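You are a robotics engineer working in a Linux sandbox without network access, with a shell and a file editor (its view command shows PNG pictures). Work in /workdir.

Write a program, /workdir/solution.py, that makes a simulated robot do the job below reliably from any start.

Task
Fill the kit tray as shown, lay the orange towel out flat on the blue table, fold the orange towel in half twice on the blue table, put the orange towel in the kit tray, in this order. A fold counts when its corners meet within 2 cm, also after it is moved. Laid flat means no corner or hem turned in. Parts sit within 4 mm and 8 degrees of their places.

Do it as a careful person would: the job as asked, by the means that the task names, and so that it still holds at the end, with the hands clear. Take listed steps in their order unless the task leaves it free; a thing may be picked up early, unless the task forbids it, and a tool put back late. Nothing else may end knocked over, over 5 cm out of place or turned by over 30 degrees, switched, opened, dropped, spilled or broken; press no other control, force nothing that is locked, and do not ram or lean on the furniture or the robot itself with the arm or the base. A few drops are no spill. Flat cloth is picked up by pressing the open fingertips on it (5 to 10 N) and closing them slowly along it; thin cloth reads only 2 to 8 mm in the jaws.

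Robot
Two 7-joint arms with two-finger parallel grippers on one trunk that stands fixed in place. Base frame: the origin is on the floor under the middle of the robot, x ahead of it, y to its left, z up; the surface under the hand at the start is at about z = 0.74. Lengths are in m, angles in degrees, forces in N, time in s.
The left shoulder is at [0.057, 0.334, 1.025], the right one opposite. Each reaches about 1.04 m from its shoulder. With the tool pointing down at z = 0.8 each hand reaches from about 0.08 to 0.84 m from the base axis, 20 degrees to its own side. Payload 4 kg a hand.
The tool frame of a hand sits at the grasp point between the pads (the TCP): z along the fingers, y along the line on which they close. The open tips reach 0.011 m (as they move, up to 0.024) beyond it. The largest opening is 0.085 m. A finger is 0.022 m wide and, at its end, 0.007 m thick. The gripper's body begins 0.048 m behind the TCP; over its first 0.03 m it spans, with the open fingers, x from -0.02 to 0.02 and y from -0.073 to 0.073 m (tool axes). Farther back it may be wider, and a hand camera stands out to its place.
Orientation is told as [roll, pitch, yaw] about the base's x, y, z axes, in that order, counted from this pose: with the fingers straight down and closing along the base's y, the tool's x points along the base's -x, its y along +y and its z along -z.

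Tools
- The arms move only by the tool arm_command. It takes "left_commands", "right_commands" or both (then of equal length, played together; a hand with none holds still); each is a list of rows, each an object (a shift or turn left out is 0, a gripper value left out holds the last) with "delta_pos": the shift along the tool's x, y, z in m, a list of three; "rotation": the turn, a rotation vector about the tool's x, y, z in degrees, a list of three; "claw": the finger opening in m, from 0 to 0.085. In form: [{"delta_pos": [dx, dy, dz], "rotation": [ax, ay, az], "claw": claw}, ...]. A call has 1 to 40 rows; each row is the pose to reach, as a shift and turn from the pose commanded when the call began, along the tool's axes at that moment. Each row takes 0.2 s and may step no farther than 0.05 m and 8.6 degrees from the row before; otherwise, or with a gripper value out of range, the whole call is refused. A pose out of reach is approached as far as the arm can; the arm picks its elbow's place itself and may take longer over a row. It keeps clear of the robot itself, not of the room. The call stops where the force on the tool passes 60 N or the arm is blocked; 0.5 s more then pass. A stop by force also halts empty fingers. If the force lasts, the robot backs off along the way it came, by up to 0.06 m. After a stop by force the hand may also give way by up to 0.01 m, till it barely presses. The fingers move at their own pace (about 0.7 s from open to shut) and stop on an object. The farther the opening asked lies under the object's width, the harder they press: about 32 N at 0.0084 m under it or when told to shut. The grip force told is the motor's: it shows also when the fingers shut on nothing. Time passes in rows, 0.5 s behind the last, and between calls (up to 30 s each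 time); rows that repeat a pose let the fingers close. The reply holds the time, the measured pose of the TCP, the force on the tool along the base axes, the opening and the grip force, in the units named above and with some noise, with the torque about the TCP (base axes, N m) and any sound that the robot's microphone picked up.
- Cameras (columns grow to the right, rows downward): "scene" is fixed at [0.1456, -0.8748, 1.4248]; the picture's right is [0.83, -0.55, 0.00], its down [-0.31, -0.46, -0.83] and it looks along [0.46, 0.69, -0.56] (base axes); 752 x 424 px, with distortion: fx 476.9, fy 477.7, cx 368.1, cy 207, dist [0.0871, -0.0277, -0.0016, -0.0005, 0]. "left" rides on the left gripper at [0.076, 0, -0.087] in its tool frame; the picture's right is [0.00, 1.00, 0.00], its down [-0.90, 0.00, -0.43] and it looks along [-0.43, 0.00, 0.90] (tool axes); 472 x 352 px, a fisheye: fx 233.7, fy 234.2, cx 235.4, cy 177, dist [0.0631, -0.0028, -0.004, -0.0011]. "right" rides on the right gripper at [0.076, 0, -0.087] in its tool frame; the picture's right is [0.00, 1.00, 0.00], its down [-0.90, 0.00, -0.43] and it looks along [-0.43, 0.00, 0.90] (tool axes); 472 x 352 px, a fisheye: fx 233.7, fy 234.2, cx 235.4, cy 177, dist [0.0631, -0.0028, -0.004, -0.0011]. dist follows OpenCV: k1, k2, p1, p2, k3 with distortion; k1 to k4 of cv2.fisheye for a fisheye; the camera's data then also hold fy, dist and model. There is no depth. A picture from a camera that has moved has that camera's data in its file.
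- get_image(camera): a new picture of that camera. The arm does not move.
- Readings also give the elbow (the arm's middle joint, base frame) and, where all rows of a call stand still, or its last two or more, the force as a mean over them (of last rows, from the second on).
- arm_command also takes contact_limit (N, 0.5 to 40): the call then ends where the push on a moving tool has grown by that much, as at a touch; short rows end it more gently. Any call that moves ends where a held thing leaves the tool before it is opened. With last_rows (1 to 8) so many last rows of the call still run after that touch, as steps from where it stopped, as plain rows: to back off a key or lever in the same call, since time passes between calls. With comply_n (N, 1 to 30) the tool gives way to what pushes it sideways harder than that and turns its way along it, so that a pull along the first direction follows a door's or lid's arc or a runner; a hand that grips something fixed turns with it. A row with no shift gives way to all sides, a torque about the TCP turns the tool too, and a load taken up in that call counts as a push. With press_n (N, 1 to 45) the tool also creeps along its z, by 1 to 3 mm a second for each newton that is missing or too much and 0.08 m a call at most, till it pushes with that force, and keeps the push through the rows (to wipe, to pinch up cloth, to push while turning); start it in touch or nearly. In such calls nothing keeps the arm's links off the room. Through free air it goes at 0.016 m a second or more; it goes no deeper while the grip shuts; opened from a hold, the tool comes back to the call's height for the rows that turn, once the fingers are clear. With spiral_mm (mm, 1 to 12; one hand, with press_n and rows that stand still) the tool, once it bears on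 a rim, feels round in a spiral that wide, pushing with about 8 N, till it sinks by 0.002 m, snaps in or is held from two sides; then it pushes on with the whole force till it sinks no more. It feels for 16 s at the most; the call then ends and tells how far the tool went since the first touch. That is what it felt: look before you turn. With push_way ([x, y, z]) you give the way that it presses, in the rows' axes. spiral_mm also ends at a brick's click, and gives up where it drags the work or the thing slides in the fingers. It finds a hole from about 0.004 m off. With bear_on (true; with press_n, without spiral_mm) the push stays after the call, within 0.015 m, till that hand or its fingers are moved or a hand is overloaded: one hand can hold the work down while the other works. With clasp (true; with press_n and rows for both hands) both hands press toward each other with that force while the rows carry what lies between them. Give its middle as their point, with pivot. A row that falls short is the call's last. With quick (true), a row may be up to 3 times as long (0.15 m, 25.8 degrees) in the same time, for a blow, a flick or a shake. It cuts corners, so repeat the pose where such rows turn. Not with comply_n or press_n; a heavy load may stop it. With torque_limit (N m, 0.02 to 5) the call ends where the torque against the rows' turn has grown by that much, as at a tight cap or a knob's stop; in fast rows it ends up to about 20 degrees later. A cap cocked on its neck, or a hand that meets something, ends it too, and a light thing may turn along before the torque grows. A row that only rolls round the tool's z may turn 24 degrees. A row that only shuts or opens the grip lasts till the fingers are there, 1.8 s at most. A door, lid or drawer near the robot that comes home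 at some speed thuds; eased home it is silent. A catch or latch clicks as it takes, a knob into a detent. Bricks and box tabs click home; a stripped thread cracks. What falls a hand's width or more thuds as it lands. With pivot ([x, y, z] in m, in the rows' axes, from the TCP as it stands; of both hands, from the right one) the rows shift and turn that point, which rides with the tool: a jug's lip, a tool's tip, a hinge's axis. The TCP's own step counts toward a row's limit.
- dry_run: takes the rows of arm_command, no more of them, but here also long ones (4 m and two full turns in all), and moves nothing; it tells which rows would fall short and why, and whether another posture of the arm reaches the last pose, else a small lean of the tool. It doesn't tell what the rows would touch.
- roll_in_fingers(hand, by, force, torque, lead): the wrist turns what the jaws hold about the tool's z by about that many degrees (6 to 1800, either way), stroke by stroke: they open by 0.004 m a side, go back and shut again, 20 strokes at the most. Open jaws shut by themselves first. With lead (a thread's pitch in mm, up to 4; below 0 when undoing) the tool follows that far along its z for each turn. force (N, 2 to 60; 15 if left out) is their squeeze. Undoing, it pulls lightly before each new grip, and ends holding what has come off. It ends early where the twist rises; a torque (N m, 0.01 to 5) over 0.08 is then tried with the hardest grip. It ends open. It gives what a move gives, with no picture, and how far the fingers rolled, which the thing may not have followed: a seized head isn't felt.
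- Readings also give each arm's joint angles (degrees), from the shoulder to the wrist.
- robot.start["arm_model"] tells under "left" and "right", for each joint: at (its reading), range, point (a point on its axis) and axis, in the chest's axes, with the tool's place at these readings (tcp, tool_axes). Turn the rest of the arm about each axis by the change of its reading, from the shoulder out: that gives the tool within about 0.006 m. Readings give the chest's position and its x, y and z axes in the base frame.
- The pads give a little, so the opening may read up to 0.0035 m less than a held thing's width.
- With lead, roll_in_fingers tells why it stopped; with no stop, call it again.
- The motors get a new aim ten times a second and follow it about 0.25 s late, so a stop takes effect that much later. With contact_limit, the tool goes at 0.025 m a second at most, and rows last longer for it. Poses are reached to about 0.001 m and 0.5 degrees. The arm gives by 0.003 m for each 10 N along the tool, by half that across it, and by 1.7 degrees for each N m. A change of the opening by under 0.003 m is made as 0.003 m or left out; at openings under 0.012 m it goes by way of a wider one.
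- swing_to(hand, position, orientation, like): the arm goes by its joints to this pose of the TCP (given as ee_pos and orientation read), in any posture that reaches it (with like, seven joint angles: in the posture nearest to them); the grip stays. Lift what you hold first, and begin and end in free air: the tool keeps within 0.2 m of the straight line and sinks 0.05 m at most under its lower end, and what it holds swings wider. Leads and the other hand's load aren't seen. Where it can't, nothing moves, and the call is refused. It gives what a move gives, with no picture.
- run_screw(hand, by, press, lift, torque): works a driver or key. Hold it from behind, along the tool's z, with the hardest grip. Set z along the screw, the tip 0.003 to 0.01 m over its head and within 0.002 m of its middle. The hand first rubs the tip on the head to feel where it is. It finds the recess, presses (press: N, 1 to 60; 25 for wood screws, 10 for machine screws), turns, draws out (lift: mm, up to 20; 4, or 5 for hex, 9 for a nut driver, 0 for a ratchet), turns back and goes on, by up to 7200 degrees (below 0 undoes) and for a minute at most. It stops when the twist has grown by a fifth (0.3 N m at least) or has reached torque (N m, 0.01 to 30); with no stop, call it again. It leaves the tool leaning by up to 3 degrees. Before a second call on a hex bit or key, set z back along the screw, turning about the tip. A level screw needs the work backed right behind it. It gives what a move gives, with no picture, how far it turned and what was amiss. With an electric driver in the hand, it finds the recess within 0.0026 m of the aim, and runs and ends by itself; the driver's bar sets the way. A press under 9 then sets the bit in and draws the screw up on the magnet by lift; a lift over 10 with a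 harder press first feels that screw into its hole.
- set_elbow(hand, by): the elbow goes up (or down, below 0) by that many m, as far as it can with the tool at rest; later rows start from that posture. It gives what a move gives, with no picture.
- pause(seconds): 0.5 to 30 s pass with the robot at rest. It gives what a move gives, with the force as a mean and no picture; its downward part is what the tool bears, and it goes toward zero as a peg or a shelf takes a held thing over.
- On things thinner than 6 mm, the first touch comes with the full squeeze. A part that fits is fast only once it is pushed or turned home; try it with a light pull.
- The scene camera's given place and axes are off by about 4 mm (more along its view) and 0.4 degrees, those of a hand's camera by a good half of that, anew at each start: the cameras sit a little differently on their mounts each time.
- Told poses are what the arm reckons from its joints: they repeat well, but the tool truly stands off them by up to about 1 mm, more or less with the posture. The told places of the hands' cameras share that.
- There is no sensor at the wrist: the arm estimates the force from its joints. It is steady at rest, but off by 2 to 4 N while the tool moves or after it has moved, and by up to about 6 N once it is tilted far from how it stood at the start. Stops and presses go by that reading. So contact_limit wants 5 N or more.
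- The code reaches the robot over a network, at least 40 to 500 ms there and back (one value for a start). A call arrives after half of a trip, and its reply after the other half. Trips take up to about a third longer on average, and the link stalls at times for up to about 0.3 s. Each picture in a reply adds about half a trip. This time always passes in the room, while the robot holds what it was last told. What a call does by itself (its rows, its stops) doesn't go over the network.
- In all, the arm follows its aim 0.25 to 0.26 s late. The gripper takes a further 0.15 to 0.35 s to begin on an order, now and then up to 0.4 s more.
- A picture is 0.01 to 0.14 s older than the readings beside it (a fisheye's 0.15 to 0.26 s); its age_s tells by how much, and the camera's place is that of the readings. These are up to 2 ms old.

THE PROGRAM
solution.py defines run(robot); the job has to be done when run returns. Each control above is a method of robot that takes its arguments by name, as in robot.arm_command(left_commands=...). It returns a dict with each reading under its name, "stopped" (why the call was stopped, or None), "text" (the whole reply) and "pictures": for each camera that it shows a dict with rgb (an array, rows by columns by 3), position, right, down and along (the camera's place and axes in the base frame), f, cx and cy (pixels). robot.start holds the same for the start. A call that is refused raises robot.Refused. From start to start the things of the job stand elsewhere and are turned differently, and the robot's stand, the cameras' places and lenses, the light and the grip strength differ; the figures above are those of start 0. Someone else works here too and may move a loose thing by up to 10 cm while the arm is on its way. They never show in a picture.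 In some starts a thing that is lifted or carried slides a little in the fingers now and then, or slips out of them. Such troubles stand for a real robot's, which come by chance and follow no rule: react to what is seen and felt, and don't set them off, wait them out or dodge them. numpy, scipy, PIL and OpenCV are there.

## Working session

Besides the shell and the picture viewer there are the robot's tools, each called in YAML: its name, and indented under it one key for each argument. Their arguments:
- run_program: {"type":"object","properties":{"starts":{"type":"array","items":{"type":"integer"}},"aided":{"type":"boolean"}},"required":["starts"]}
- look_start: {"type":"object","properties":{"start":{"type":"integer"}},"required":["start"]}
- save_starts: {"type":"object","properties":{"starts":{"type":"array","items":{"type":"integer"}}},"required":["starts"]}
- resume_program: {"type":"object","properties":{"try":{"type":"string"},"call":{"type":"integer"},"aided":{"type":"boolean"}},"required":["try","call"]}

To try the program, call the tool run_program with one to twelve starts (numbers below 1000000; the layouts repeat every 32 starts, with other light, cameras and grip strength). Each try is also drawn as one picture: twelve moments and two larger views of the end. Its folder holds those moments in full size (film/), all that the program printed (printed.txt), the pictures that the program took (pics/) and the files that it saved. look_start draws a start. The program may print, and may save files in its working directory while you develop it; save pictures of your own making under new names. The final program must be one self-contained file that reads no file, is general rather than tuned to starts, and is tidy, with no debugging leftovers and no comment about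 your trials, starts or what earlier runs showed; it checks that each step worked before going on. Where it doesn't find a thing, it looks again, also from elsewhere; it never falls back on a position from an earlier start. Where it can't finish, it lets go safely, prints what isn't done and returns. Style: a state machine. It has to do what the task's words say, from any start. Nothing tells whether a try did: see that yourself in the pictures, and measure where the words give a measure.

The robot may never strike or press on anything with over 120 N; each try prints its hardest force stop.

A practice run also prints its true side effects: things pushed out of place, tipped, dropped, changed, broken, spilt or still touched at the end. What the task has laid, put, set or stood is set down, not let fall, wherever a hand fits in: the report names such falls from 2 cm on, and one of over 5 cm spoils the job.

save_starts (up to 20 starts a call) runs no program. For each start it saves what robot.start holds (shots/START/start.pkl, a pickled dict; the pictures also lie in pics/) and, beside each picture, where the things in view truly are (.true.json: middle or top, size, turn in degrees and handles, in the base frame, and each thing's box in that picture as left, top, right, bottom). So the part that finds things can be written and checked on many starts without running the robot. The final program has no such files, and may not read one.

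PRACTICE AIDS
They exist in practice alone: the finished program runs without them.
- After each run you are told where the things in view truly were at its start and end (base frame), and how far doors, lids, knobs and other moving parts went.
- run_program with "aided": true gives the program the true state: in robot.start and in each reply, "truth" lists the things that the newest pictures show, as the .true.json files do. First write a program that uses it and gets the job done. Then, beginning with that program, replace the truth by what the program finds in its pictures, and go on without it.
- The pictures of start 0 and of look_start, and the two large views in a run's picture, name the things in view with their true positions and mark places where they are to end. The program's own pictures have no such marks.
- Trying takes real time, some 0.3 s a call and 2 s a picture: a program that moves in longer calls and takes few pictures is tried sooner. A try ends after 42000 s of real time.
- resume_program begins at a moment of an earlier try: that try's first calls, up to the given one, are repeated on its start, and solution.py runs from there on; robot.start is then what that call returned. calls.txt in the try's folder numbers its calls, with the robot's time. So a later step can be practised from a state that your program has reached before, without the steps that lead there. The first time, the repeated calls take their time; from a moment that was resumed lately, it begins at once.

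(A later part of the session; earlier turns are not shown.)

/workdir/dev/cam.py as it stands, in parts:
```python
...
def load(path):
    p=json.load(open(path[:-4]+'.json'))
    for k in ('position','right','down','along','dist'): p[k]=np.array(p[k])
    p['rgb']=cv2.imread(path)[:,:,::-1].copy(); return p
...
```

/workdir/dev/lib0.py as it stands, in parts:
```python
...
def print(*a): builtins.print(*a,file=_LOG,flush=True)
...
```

View /workdir/view/a.png

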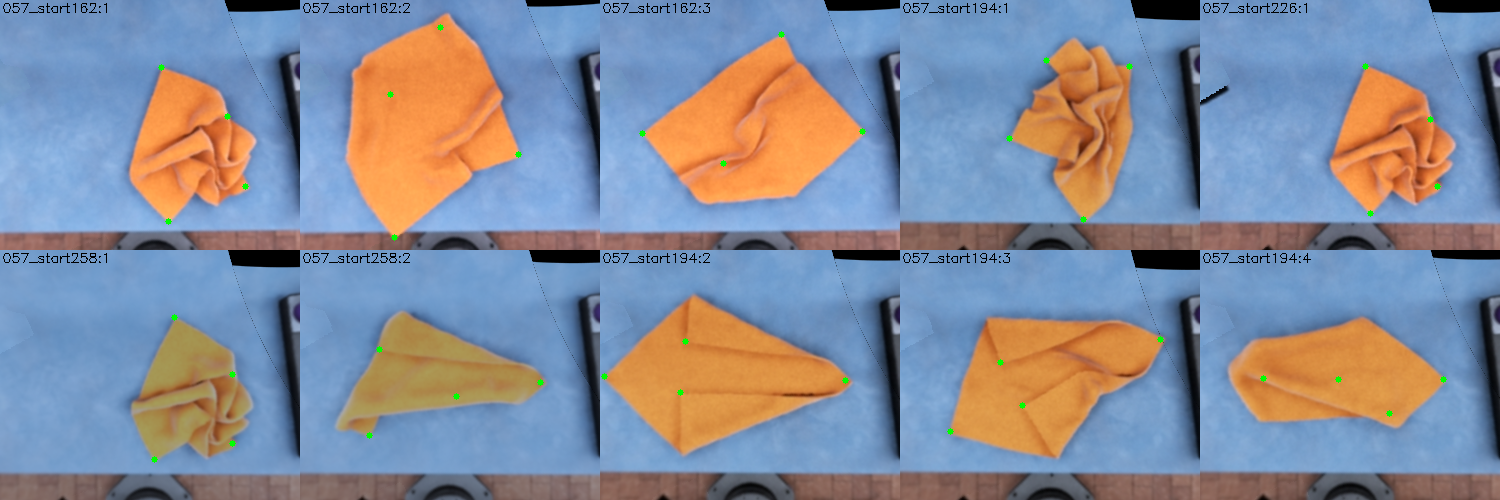

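```bash
cd /workdir && f() { sed 's/ F \[\([^]]*\)\]/ F\1/' | cut -c1-${1:-150}; }; n=$(grep -n "STATE spread" runs/057_start162/log.txt | head -1 | cut -d: -f1); sed -n "$((n-3)),$((n+20))p" runs/057_start162/log.txt | f 300; grep -B3 "SETBACK a move ended early (out" runs/057_start194/log.txt | f 400; grep -n "TRAY share" runs/057_start162/log.txt | wc -l; python3 - <<'E'
import pickle
for r in (162,194,258):
    s=pickle.load(open(f'runs/057_start{r}/views.pkl','rb')); last=None
    for n in sorted(s):
        t=s[n]['truth'].get('kit tray_top'); k=(round(t['top'][0],3),round(t['top'][1],3),round(t['yaw']))
        if k!=last: print(n,k,end='; ')
        last=k
    print()
E
```

```text
GRIP [0.004, 0.0043]
   #234 524.2 l [0.6072, 0.4929, 0.8433] [3.0, 0.0, 86.3] F-0.1, -1.2, -0.3 w 0.0036 39.4 q [-27, 50, -22, 71, 19, 65, 97]  
   #234 524.2 r [0.4285, 0.4831, 0.8344] [4.1, 36.0, -119.6] F0.2, -0.7, -1.0 w 0.0043 39.8 q [67, 75, -9, 25, 23, 46, -18]  
STATE spread_towel
   #235 528.6 l [0.7307, 0.4647, 1.1287] [0.4, 19.2, 178.9] F-7.2, -6.7, 0.1 w 0.0036 39.5 q [-15, 42, -6, 32, -1, 87, 13]  
   #235 528.6 r [0.5579, 0.285, 1.1252] [23.0, 27.2, -85.4] F7.6, 6.5, -0.3 w 0.0049 40.1 q [45, 48, -22, 31, 19, 68, 32]  
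   #236 529.9 l [0.7319, 0.4609, 1.1309] [1.1, 18.7, 178.6] F-6.8, -3.6, -0.7 w 0.0036 39.9 q [-15, 44, -6, 29, -1, 89, 13] {'contact_limit': 5} ["stopped in row 4 (right hand): the force on the tool changed by as much as was asked; the commanded pose now lies on the row's line, as far along as the 
   #236 529.9 r [0.5586, 0.2841, 1.1254] [23.6, 27.1, -85.2] F6.7, 3.7, -1.2 w 0.0043 39.5 q [45, 48, -21, 32, 19, 67, 32] {'contact_limit': 5} ["stopped in row 4 (right hand): the force on the tool changed by as much as was asked; the commanded pose now lies on the row's line, as far along as the t
GAP 0.119 0.0036 0.0043
   #237 538.7 l [0.5426, 0.668, 0.8731] [0.2, 0.2, 179.8] F-6.2, -4.8, 1.0 w 0.0036 40.3 q [-36, 46, -2, 69, 2, 65, 34]  
   #237 538.7 r [0.3672, 0.4843, 0.8724] [13.7, 31.9, -86.9] F6.6, 4.1, -1.5 w 0.0049 40.3 q [66, 68, -15, 34, 19, 45, 13]  
   #238 540.4 l [0.4793, 0.7315, 0.7756] [-0.2, -0.1, 179.5] F-4.2, -6.7, 4.7 w 0.0036 39.9 q [-45, 53, -2, 76, 3, 51, 42]  
   #238 540.4 r [0.3032, 0.5482, 0.7719] [11.7, 38.5, -86.8] F8.9, 6.2, -1.2 w 0.0049 39.7 q [72, 80, -14, 28, 18, 33, 8]  
   #239 545.9 l [0.4825, 0.7568, 0.7752] [-0.7, 0.4, 179.2] F0.4, -0.6, -0.4 w 0.0497 0.0 q [-47, 54, -3, 72, 3, 53, 44]  
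   #239 545.9 r [0.2717, 0.5466, 0.7697] [11.1, 38.1, -86.5] F3.0, 0.5, -1.7 w 0.05 0.0 q [74, 78, -12, 33, 19, 31, 5]  
   #240 548.6 l [0.4834, 0.7968, 0.8097] [-0.4, 0.1, 179.2] F0.0, -0.7, 0.6 w 0.0497 0.1 q [-49, 56, -3, 61, 3, 63, 47]  
   #240 548.6 r [0.2326, 0.5475, 0.805] [5.8, 37.2, -91.5] F0.6, -0.2, -4.4 w 0.05 0.0 q [76, 75, -13, 32, 17, 36, 1]  
STATE inspect_towel
   #241 557.3 r [0.3652, -0.7766, 1.0421] [0.0, 15.1, 124.9] F2.6, -2.0, -1.9 w 0.0848 0.1 q [-34, 23, 34, 83, -17, 63, 14]  
   #242 560.3 l [0.4528, 0.5181, 1.0896] [0.0, 12.0, -143.6] F-1.3, -0.2, 1.5 w 0.0851 0.1 q [-24, 8, 0, 90, 3, 69, -13]  
   #243 561.2 l [0.453, 0.5185, 1.0893] [0.0, 11.9, -143.7] F-1.5, -0.3, 1.7 w 0.0851 0.0 q [-24, 9, 0, 90, 3, 70, -13]  
   #244 pic left
   #245 564.2 l [0.4447, 0.5705, 1.0887] [0.0, 12.1, 161.6] F0.1, 0.5, -0.3 w 0.0851 0.0 q [-41, 14, -2, 83, -10, 76, 59]  
   #246 565.1 l [0.4446, 0.5704, 1.089] [0.0, 12.1, 161.7] F0.1, 0.6, -0.3 w 0.0851 0.1 q [-41, 14, -2, 83, -10, 76, 59]  
STATE spread_towel
   #303 681.9 l [0.7184, 0.4292, 1.1238] [2.5, 16.5, 179.1] F-17.8, -16.9, -0.4 w 0.008 19.0 q [-1, 42, 36, 35, -33, 92, 21]  
   #303 681.9 r [0.5676, 0.2667, 1.1279] [23.4, 25.0, -84.1] F20.2, 18.3, -1.1 w 0.0047 33.2 q [44, 48, -21, 30, 19, 70, 36]  
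SETBACK a move ended early (out of reach)
16
6 (0.771, 0.212, -45); 38 (0.697, 0.227, -50); 128 (0.695, 0.228, -50); 196 (0.694, 0.229, -50); 209 (0.763, 0.22, -35); 
6 (0.771, 0.212, -45); 38 (0.696, 0.228, -53); 129 (0.694, 0.227, -53); 163 (0.693, 0.226, -53); 197 (0.691, 0.227, -53); 214 (0.763, 0.213, -37); 
6 (0.771, 0.212, -45); 42 (0.696, 0.23, -54); 70 (0.697, 0.23, -54); 108 (0.697, 0.231, -54); 207 (0.697, 0.232, -54); 254 (0.767, 0.216, -37); 
```

```bash
cd /workdir && ls && wc -l src/*.py
```

```text
__pycache__
build.sh
dev
final.py
old
pics
runs
shots
solution.py
src
start0
view
  254 src/a_motion.py
  116 src/b_view.py
  368 src/c_things.py
  281 src/d_plan.py
  234 src/e_towel.py
  624 src/f_job.py
   67 src/z_debug.py
   10 src/z_trial.py
 1954 total
```

```bash
cd /workdir && cat src/f_job.py | sed -n 1,520p
```

```text
# ---------------------------------------------------------------- looking and travelling

TRAVEL_Z = 0.91
THINNEST_CLOTH, DOUBLED_CLOTH = 0.0012, 0.0062  # what one layer and two read at least in the jaws
# Ways to look at a spot, in order of preference: the hand's tilt and the slant of the line of sight.
FROM_ABOVE = ((12, 0), (22, 10), (32, 20), (42, 30), (55, 42))
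OBLIQUELY = ((-5, -27), (35, 30), (45, 38), (10, -12), (55, 45))


class Robot(Arms):
    """The arms with their cameras."""

    def __init__(self, robot):
        super().__init__(robot)
        self.mount_error = {}

    def view(self, hand):
        picture = self.robot.get_image(camera=hand)["pictures"][hand]
        view = View(picture, self.pose(hand), np.clip(self.width(hand), 0, OPEN))
        return view.remounted(self.mount_error.get(hand, np.zeros(6)))

    @staticmethod
    def viewpoint(hand, target, height, turn=0.0, ways=FROM_ABOVE):
        """A pose for looking at the target, turned as nearly as can be by that much from the arm's line."""
        for easing, (tilt, slant) in itertools.product((1, 0.7, 0.4, 0), ways):
            head = azimuth(target - SHOULDER[hand]) + easing * turn
            camera = target + height * (UP - np.tan(np.radians(slant)) * unit(head))
            pose = Pose.of_camera(camera, head, tilt)
            if in_reach(hand, pose):
                return pose
        raise Setback(f"the {hand} hand cannot look there")

    @staticmethod
    def rest_pose(hand):
        bearing = 55 * SIDE[hand]
        return Pose(at_height(SHOULDER[hand] + 0.54 * unit(bearing), 1.04), bearing, 15)

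    def route(self, hand, goal):
        """A way over the tops of the things on the table that keeps the wrist away from the shoulder."""
        ends = self.pose(hand).raised_to(TRAVEL_Z), goal.raised_to(TRAVEL_Z)
        closest = min(0.54, *(flat_distance(pose.p, SHOULDER[hand]) for pose in ends))
        knots = [[*pose.p - SHOULDER[hand], wrist_turn(hand, pose), pose.tilt, pose.roll] for pose in ends]
        poses = []
        for x, y, z, turn, tilt, roll in np.linspace(*knots, 5):
            bearing, stretch = azimuth((x, y)), max(np.hypot(x, y), closest)
            poses.append(Pose(SHOULDER[hand] + stretch * unit(bearing) + z * UP, bearing + turn, tilt, roll))
        return [*(within_reach(hand, pose) for pose in poses), goal]

    def travel(self, goals, claw=None):
        self.move({hand: self.route(hand, goal) for hand, goal in goals.items()}, claw=claw)
        if any(self.is_bent_back(hand) for hand in goals):
            raise Setback("an elbow has swung behind its shoulder")

    def rest(self, *hands):
        """Parks hands out to their own sides, in the plain posture."""
        routes = {hand: self.route(hand, self.rest_pose(hand)) for hand in hands
                  if flat_distance(self.pose(hand).p, self.rest_pose(hand).p) > 0.02}
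        stopped = routes and self.follow(routes, claw=OPEN)
        for hand in hands:
            if stopped or self.is_twisted(hand):
                self.unwind(hand, self.rest_pose(hand))

    def make_way_for(self, hand):
        self.rest(*(other for other in HANDS if other != hand))

    def look(self, poses):
        """Pictures from the given pose of each hand."""
        self.travel(poses, claw=OPEN)
        self.stay(poses, [None])
        return [self.view(hand) for hand in poses]

    def look_round(self, hand, target, height, turns, ways=FROM_ABOVE):
        self.make_way_for(hand)
        return [self.look({hand: self.viewpoint(hand, target, height, turn, ways)})[0] for turn in turns]

    def lower_until_touch(self, hand, depth, step=0.003):
        self.follow({hand: [self.pose(hand).shifted(-depth * UP)]}, step=step, contact_limit=7)

    def slide(self, start, end, turn, press):
        """Presses the open fingertips on a light thing, and takes it along over the table."""
        hand = nearer_hand(start)
        head = azimuth(start - SHOULDER[hand]) - turn / 2
        self.make_way_for(hand)
        self.travel({hand: reaching(hand, start + 0.04 * UP, head)}, claw=0.08)
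        self.lower_until_touch(hand, 0.06, step=0.005)
        here = self.pose(hand)
        there = replace(here.shifted(end - start), head=here.head + turn)
        self.follow({hand: [here, there]}, step=0.006, press_n=press, push_way=(-UP @ here.axes).tolist())
        self.move({hand: [within_reach(hand, self.pose(hand).raised_to(TRAVEL_Z))]}, step=0.025)

    def pinch(self, pinches, press, least_width=THINNEST_CLOTH):
        """Presses the open fingertips on the cloth and closes them slowly along it."""
        hands = [pinch.hand for pinch in pinches]
        opening = pinches[0].opening
        if not all(pinch.pose for pinch in pinches):
            raise Setback("the towel lies out of reach")
        self.travel({pinch.hand: pinch.pose.shifted(0.025 * UP) for pinch in pinches}, claw=opening)
        self.follow({pinch.hand: [pinch.pose.shifted(0.003 * UP)] for pinch in pinches}, step=0.005, contact_limit=12)
        self.stay(hands, [None] * 4, press_n=press)
        self.work_one_finger({pinch.hand: pinch.inward for pinch in pinches}, opening, 0.0, press_n=press)
        log("GRIP", [self.width(hand) for hand in hands])
        if min(self.width(hand) for hand in hands) < least_width:
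            self.release_cloth({pinch.hand: pinch.inward + 180 for pinch in pinches}, 0.04, -0.004)
            raise Setback("the fingers missed a layer of the towel")

    def hands_with_cloth(self):
        return [hand for hand in HANDS if THINNEST_CLOTH < self.width(hand) < 0.03]

    def carry_cloth(self, paths, step=0.03):
        self.move(paths, step=step)
        if not set(paths) <= set(self.hands_with_cloth()):
            raise Setback("the towel has slipped out")

    def release_cloth(self, outward, sweep, sink=0.0):
        """Opens each hand toward its azimuth, and strokes the cloth out that way with the other finger."""
        self.work_one_finger({hand: way + 180 for hand, way in outward.items()}, 0.004, 0.05)
        ends = {hand: reaching(hand, self.pose(hand).tips() + sweep * unit(way) - sink * UP, self.pose(hand).head)
                for hand, way in outward.items()}
        self.move({hand: [end, end.shifted(0.04 * UP)] for hand, end in ends.items()}, step=0.01)


def nearer_hand(point):
    return min(HANDS, key=lambda hand: flat_distance(point, SHOULDER[hand]))


# ---------------------------------------------------------------- the job

HANGING = 0.365
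# Depth on the table and height of the fingertips. The low hem is dragged first, so that it trails.
LAYING_BACK = ((0.3, HANGING), (0.42, HANGING), (0.42, 0.315), (0.32, 0.28), (0.16, 0.265), (0.22, HANGING),
               *[(0.42, HANGING)] * 3, (0.42, 0.315), (0.32, 0.285), (0.19, 0.17), (0.09, 0.05), (0.05, 0.01))
LAYING_FORTH = ((0.2, HANGING), (-0.05, HANGING), (-0.05, 0.27), (0.1, 0.25), (0.22, 0.15), (0.31, 0.05), (0.355, 0.01))
# Place along the table and height of the fingertips.
TRAILING_PATH = (0.1, 0.45), (0.25, 0.48), (0.25, 0.42), (0.13, 0.37), (-0.17, 0.07), (-0.25, 0.012)
# Distance short of the far hem, height of the fingertips and the left hand's turn.
FIRST_FOLD = (0.2, 0.18, -100), (0.14, 0.15, -80), (0.08, 0.1, -65), (0.04, 0.05, -52), (0.024, 0.018, -45)
# Distance short of the right edge and height of the fingertips.
SECOND_FOLD = (0.28, 0.045), (0.23, 0.1), (0.17, 0.118), (0.11, 0.1), (0.067, 0.06), (0.053, 0.028)
# The fingertips outward and left of their last place, and their height. The push back squares the layers.
STOWING_PATH = ((-0.005, 0.26, 0.05), (-0.005, 0.19, 0.075), (-0.005, 0.12, 0.07), (-0.005, 0.0, 0.06),
                (0.007, -0.032, 0.029), (-0.003, 0.01, 0.029))
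STOWING_TURN = 63
# The first fold is laid a little to the right, as the second one pushes its inner layers out.
FOLD_SKEW = 0.0, -0.0085, 0.8
HALF_HAND_GAP = 0.145
FROM_CREASE = 0.103, 0.104  # where the second fold is taken up and laid down
FARTHEST_POCKET = 0.85
TRIES_PER_STEP = 30


class Job:
    """A state machine: each state is a method that returns the next state."""

    def __init__(self, robot):
        self.robot = Robot(robot)
        self.refusal = robot.Refused
        self.checkpoint = self.get_bearings  # the state to go on from after a setback
        self.tries = 0  # spent on the present step
        self.table = self.tray = self.towel = self.transfer = self.held = None
        self.loose = {}  # the parts outside their pockets, as last seen
        self.filled, self.failed_poses = [], []
        self.by_near_hem, self.area_before, self.stalls = True, 0.0, 0  # of the last tries at spreading the towel
        self.tray_home = None  # the tray as it stood before it was drawn nearer
        self.towel_spot = None  # where the last move should have left the towel

    def run(self):
        state = self.get_bearings
        while state:
            log("STATE", state.__name__)
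            try:
                state = state()
            except (Setback, self.refusal) as trouble:
                log("SETBACK", trouble)
                print(f"Setback in {state.__name__}: {trouble}")
                self.tries += 1
                state = None if state == self.give_up else self.recover
            if state and self.tries > TRIES_PER_STEP:
                state = self.give_up

    @property
    def variation(self):
        """A small shift that makes each new look a different one."""
        return -0.06 * np.sin(2.0 * self.tries)

    def put_held_part_aside(self):
        robot, grasp = self.robot, self.held
        self.held = None
        if robot.width(grasp.hand) > grasp.span - 0.008:
            here = robot.pose(grasp.hand)
            terrain = self.terrain(without=grasp.part.kind)
            spots = nearest(terrain.free_spots(0.05), here.p, 30)
            if transfer := plan_set_down(grasp, here.tilt, spots, terrain):
                path = carry_path(grasp, here, transfer.place, terrain, clearance=0.025)
                robot.follow({grasp.hand: path + [transfer.place.shifted(0.025 * UP)]})
            robot.lower_until_touch(grasp.hand, 0.16, step=0.005)
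        robot.stay([grasp.hand], [grasp.span + POCKET_PLAY, None])

    def clear_hands(self):
        for hand in HANDS:
            self.robot.follow({hand: [self.robot.pose(hand).raised_to(TRAVEL_Z + 0.02)]})
        self.robot.rest(*HANDS)

    def recover(self):
        """Sets down what is held, clears the hands and looks again."""
        if self.transfer:
            self.failed_poses += [self.transfer.grasp.pose, self.transfer.place]
            self.transfer = None
        if self.held:
            self.put_held_part_aside()
        elif not self.wanted and self.robot.hands_with_cloth():
            return self.trail_towel
        self.clear_hands()
        return self.checkpoint

    def give_up(self):
        steps = [f"put the {kind.name} into its pocket" for kind in KIT if kind not in self.filled]
        reached = {self.check_first_fold: 1, self.check_second_fold: 1, self.check_stowed: 2}.get(self.checkpoint, 0)
        steps += ["lay the towel out flat", "fold the towel twice", "put the towel into the tray"][reached:]
        print("Not done: " + "; ".join(steps) + ".")
        if self.held:
            self.put_held_part_aside()
        for hand in () if self.wanted else self.robot.hands_with_cloth():
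            self.robot.lower_until_touch(hand, self.robot.pose(hand).tips()[2] - TABLE_Z, step=0.005)
            self.robot.stay([hand], [0.05])
        self.clear_hands()

    def finish(self):
        self.clear_hands()
        print("Done: the tray is filled, and the towel lies folded in it.")

    def get_bearings(self):
        """Finds the table and the tray, and calibrates the camera that will work there."""
        robot = self.robot
        poses = {hand: Pose(np.array([0.55 + self.variation, 0.32 * SIDE[hand], 1.1]), 0, 20) for hand in HANDS}
        for hand in HANDS:
            robot.unwind(hand, poses[hand])
        views = robot.look(poses)
        self.table = find_table(views)
        self.tray = find_tray(self.table, views)
        if not self.tray:
            raise Setback("the tray is not in sight")
        hand = nearer_hand(self.tray.origin)
        views = robot.look_round(hand, at_height(self.tray.origin, Tray.INSERT_Z), 0.23, (-80, 0, 80))
        robot.mount_error[hand] = calibrate(self.tray, views)
        self.see_tray([view.remounted(robot.mount_error[hand]) for view in views])
        return self.survey

    # ------------------------------------------------------------ filling the tray

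    @property
    def wanted(self):
        """The next part on the card."""
        return next((kind for kind in KIT if kind not in self.filled), None)

    def terrain(self, without=None):
        parts = [seated(kind, self.tray) for kind in self.filled]
        parts += [part for kind, part in self.loose.items() if kind is not without]
        return Terrain(self.table, self.tray, parts, [self.towel.outline] if self.wanted else [], self.failed_poses)

    def see_tray(self, views):
        """Follows the tray, which is light and shifts. Returns whether it was seen."""
        tray, share = max((fit_tray(self.tray, view) for view in views), key=lambda fit: fit[1])
        tray = tray if share > 0.45 else find_tray(self.table, views)
        self.tray = tray or self.tray
        check_tray(self, share)
        return tray is not None

    def survey(self):
        """Looks over the whole table."""
        robot, table = self.robot, self.table
        self.checkpoint, shift = self.survey, self.variation
        targets = {"left": table.point(0.22 + shift, table.left_end - 0.18 + shift),
                   "right": self.tray.point(-0.1 + shift, 0.0)}
        views = robot.look({hand: robot.viewpoint(hand, targets[hand], 0.44) for hand in HANDS})
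        farther_in = targets["left"] - 0.27 * unit(table.ahead + 90)
        views += robot.look({"left": robot.viewpoint("left", farther_in, 0.44, turn=20)})
        self.see_tray(views)
        self.towel = Towel(table, table.ahead, views, layers=1)
        for kind in KIT:
            if kind not in self.filled and (part := find_part(kind, views, table, self.tray)):
                self.loose[kind] = part
                check_part(self, part, "survey")
            elif kind is self.wanted:
                raise Setback(f"the {kind.name} is not in sight")
        return self.choose_move

    def choose_move(self):
        """Looks closely at the next part, and ticks it off or plans its next move."""
        kind, rough = self.wanted, self.loose[self.wanted].middle
        views = self.robot.look_round(nearer_hand(rough), at_height(rough, 0.77), 0.25, (-45, 45), OBLIQUELY)
        part = find_part(kind, views, self.table, self.tray)
        if not part:
            raise Setback(f"the {kind.name} is not where it was")
        self.loose[kind] = part
        check_part(self, part, "close" + " SEATED" * part.is_seated)
        if part.is_seated:
            self.filled.append(self.loose.pop(kind).kind)
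            self.tries, self.transfer, self.failed_poses = 0, None, []
            return self.survey if self.wanted else self.put_tray_back if self.tray_home else self.inspect_towel
        self.tries += 1
        pockets = [self.tray.pocket(kind) for kind in KIT]
        if max(flat_distance(pocket, SHOULDER[nearer_hand(pocket)]) for pocket in pockets) > FARTHEST_POCKET:
            return self.draw_tray_nearer
        self.transfer = plan_transfer(part, self.tray, self.terrain(without=kind))
        if not self.transfer:
            return self.nudge_part
        log("PLAN", self.transfer.grasp.hand, self.transfer.grasp.pose, self.transfer.place, self.transfer.cost, self.transfer.into_pocket)
        return self.pick_part

    def look_at_tray(self):
        target = self.tray.point(-0.08, self.variation)
        if not self.see_tray(self.robot.look_round(nearer_hand(self.tray.origin), target, 0.3, (0,))):
            raise Setback("the tray is not in sight")

    def draw_tray_nearer(self):
        self.tray_home = self.tray_home or self.tray
        start = self.tray.bed_middle
        self.robot.slide(start, start + 0.08 * unit(azimuth(SHOULDER[nearer_hand(start)] - start)), 0, press=14)
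        self.look_at_tray()
        return self.choose_move

    def put_tray_back(self):
        self.checkpoint = self.put_tray_back
        self.look_at_tray()
        if flat_distance(self.tray.bed_middle, self.tray_home.bed_middle) < 0.012:
            return self.inspect_towel
        self.tries += 1
        turn = wrap(self.tray_home.ahead - self.tray.ahead)
        self.robot.slide(self.tray.bed_middle, self.tray_home.bed_middle, turn, press=18)
        return self.put_tray_back

    def nudge_part(self):
        robot, kind = self.robot, self.wanted
        nudge = plan_nudge(self.loose[kind], self.terrain(without=kind))
        if not nudge:
            raise Setback(f"no hand gets at the {kind.name}")
        hand, start = nudge.grasp.hand, nudge.grasp.pose
        robot.make_way_for(hand)
        robot.travel({hand: start.shifted(0.012 * UP)}, claw=NUDGE_OPENING)
        robot.lower_until_touch(hand, 0.03)
        stroke = [robot.pose(hand).shifted(nudge.place.p - start.p)] * 3
        robot.follow({hand: stroke}, step=0.002, press_n=6, push_way=(-UP @ start.axes).tolist())
        return self.choose_move

    def pick_part(self):
        robot, grasp = self.robot, self.transfer.grasp
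        hand, kind = grasp.hand, self.wanted
        robot.make_way_for(hand)
        lift = UP * (grasp.part.points[:, 2].max() + 0.04 - grasp.pose.p[2])
        robot.travel({hand: grasp.pose.shifted(lift)}, claw=grasp.span + 0.03)
        robot.stay([hand], [None])
        match = Match(kind, robot.view(hand), self.tray)
        part = refine(grasp.part, [match], step=0.002)
        check_part(self, part, "again q%.2f" % match.quality(part))
        if match.quality(part) < 0.1 or flat_distance(part.middle, grasp.part.middle) > 0.012:
            raise Setback(f"the {kind.name} has moved")
        turn = Rotation.from_matrix(part.axes @ grasp.part.axes.T)
        pose = Pose(part.middle + turn.apply(grasp.pose.p - grasp.part.middle),
                    grasp.pose.head + turn.as_rotvec(degrees=True)[2], grasp.pose.tilt)
        robot.move({hand: [pose.shifted(lift - 0.008 * UP)] * 2}, claw=grasp.opening)
        robot.move({hand: [pose]}, step=0.01, contact_limit=12)
        pose = robot.pose(hand)
        centring = pose.axes[:, 1] * ((pose.p - part.middle) @ pose.axes[:, 1])
        self.held = Grasp(hand, pose, part.moved(*centring))
        robot.stay([hand], [grasp.span + 0.004, grasp.span - 0.010, None])
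        if not grasp.is_held_at(robot.width(hand)):
            raise Setback(f"the fingers did not close on the {kind.name}")
        return self.carry_part

    def check_hold(self):
        if not self.held.is_held_at(self.robot.width(self.held.hand)):
            raise Setback(f"the {self.wanted.name} has slipped out")

    def carry_part(self):
        robot, grasp, place = self.robot, self.held, self.transfer.place
        path = carry_path(grasp, grasp.pose, place, self.terrain(without=self.wanted))
        log("CARRY", len(path), np.round([p.p[2] - grasp.pose.p[2] for p in path[::3]], 3))
        robot.move({grasp.hand: path}, step=0.025)
        self.check_hold()
        return self.insert_part if self.transfer.into_pocket else self.set_part_down

    def let_part_go(self):
        """Opens the fingers as far as the neighbours allow, and draws them up."""
        self.check_hold()
        robot, grasp, terrain = self.robot, self.held, self.terrain(without=self.wanted)
        pose = robot.pose(grasp.hand)
        roomy = (play for play in (0.02, 0.012, 0.007)
                 if terrain.overlap(pose.p + hand_points(grasp.span + play) @ pose.axes.T, 0.002) < 0.003)
        robot.stay([grasp.hand], [grasp.span + next(roomy, POCKET_PLAY), None])
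        self.loose[self.wanted], self.held = grasp.carried_to(pose), None
        robot.move({grasp.hand: [robot.pose(grasp.hand).raised_to(TRAVEL_Z)]}, step=0.025)

    def set_part_down(self):
        hand = self.held.hand
        self.robot.move({hand: [self.transfer.place.shifted(0.013 * UP)]}, step=0.015)
        self.robot.lower_until_touch(hand, 0.025)
        self.let_part_go()
        return self.choose_move

    def insert_part(self):
        """Lowers the part into its pocket, feeling round for it if it lands on the rim."""
        robot, grasp, kind = self.robot, self.held, self.wanted
        hand, before = grasp.hand, self.tray
        depth = Tray.INSERT_Z - Tray.SEAT_Z
        robot.stay([hand], [None])
        self.see_tray([robot.view(hand)])
        check_part(self, grasp.carried_to(robot.pose(hand)), "held")
        if flat_distance(before.pocket(kind), self.tray.pocket(kind)) > 0.015:
            raise Setback("the tray has moved")
        planned = self.transfer.place
        place = grasp.setting_on(self.tray.pocket(kind), planned.head + self.tray.ahead - before.ahead, planned.tilt)

        def left_to_go():
            log("DEPTH %.1f" % (1e3 * (robot.pose(hand).p[2] - place.p[2])))
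            return robot.pose(hand).p[2] - place.p[2]

        above = place.shifted((depth + 0.015) * UP)
        robot.move({hand: [above.raised_to(robot.pose(hand).p[2]), above]}, step=0.015)
        robot.follow({hand: [above.shifted(-0.003 * UP), place.shifted(-0.006 * UP)]}, step=0.003, contact_limit=7)
        self.check_hold()
        if abs(left_to_go() - depth) < 0.007:
            robot.stay([hand], [None, None], press_n=10, spiral_mm=6, push_way=(-UP @ place.axes).tolist())
        if left_to_go() > depth - 0.007:
            raise Setback(f"the {kind.name} does not go into its pocket")
        self.let_part_go()
        return self.choose_move

    # ------------------------------------------------------------ the towel

    @property
    def bench(self):
        return Bench.beside(self.tray, self.table)

    def see_towel(self, target, height, layers):
        views = self.robot.look_round(nearer_hand(self.tray.origin), target, height, (10, -45))
        self.towel = Towel(self.table, self.bench.ahead, views, layers)
        self.towel_spot = self.towel.box.mean(0)
        check_towel(self, layers)
        return views

    def inspect_towel(self):
        self.checkpoint = self.inspect_towel
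        self.see_tray(self.see_towel(self.bench.point(0.19, self.variation / 2), 0.45, layers=1))
        return self.fold_once if self.towel.is_flat else self.pick_towel_up

    def take_one_layer(self, pinches):
        robot = self.robot
        self.tries += 1
        self.checkpoint = self.inspect_towel
        robot.pinch(pinches, press=7 if pinches[0].slope else 5)
        again = [pinch.on_top() for pinch in pinches if pinch.slope and robot.width(pinch.hand) > DOUBLED_CLOTH]
        if again and all(pinch.pose for pinch in again):
            robot.release_cloth({pinch.hand: pinch.inward + 180 for pinch in again}, 0.0)
            robot.pinch(again, press=5)
        robot.carry_cloth({pinch.hand: [robot.pose(pinch.hand).shifted(0.08 * UP)] for pinch in pinches})

    def turn_to_the_front(self, hem):
        """Slides the towel round till this hem is the near one, the only one that a sideways bench allows."""
        bench, middle = self.bench, self.towel.outline.mean(0)
        turn = wrap(hem.turn + wrap(hem.last.inward - 45 - bench.ahead - hem.turn) / 2)
        own = Frame(middle, bench.ahead + turn)
        depth, across = own.coordinates(self.towel.outline)[0].max(), own.coordinates(hem.last.point)[1]
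        self.robot.slide(middle, bench.point(0.39 - depth, -0.17 - across, middle[2]), -turn, press=5)
        self.see_towel(bench.point(0.19, 0.0), 0.45, layers=1)

    def pick_towel_up(self):
        """Takes the towel by the ends of a hem; where that has not helped, by the opposite hem, then by one corner."""
        gain = (self.towel.area - self.area_before) / (TOWEL_SIDE ** 2 - self.area_before)
        self.area_before = max(self.area_before, min(self.towel.area, 0.97 * TOWEL_SIDE ** 2))
        self.stalls = 0 if gain > 0.2 else self.stalls + 1
        sides = {0: (True, False), 1: (not self.by_near_hem,)}.get(self.stalls, ())
        hems, terrain = find_hems(self.towel, sides), self.terrain()
        if self.bench.is_sideways and hems and not (hems[0].is_near and hems[0].is_handy(terrain)):
            self.turn_to_the_front(hems[0])
            hems = find_hems(self.towel, (True,))
        if hem := next((hem for hem in hems if hem.is_handy(terrain)), None):
            self.by_near_hem = hem.is_near
            self.take_one_layer(hem.pinches)
            return self.spread_towel
        pinch = plan_single_pinch(self.towel, terrain)
        self.robot.make_way_for(pinch.hand)
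        self.take_one_layer([pinch])
        return self.trail_towel

    def undo_first_fold(self):
        far_right, far_left = self.towel.outermost[2:]
        self.by_near_hem, self.area_before = False, 0.0
        self.take_one_layer([Pinch.of_corner(*choice).on_top() for choice in zip(HANDS, (far_left, far_right))])
        return self.spread_towel

    def shake_out(self):
        self.take_one_layer([Pinch.of_middle(nearer_hand(self.tray.origin), self.towel)])
        return self.trail_towel

    def spread_towel(self):
        """Lets the towel hang, draws its hem taut, and lays it down with that hem last."""
        robot, bench = self.robot, self.bench
        stations, turn = (LAYING_BACK, 45) if self.by_near_hem else (LAYING_FORTH, -45)

        def paths(half_gap, stations):
            return {hand: [reaching(hand, bench.point(depth, side * half_gap, TABLE_Z + height),
                                    bench.ahead + side * turn + bench.half_turn(hand, turn))
                           for depth, height in stations] for hand, side in SIDE.items()}

        robot.carry_cloth(paths(0.125, stations[:2]))
        robot.follow({hand: [robot.pose(hand).shifted(0.022 * side * unit(bench.ahead + 90))]
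                      for hand, side in SIDE.items()}, step=0.002, contact_limit=5)
        half_gap = flat_distance(*(robot.pose(hand).tips() for hand in HANDS)) / 2
        log("GAP %.3f" % half_gap, robot.width("left"), robot.width("right"))
        robot.carry_cloth(paths(half_gap, stations[2:]))
        robot.release_cloth({hand: bench.ahead + side * (turn + 90) for hand, side in SIDE.items()}, 0.04, 0.005)
        return self.inspect_towel

    def trail_towel(self):
        """Lets the towel hang from one hand and draws it out along the table, which brings a hem to light."""
        robot, table = self.robot, self.table
        self.checkpoint, self.area_before = self.inspect_towel, 0.0
        hand, *others = robot.hands_with_cloth()
        if others:
```

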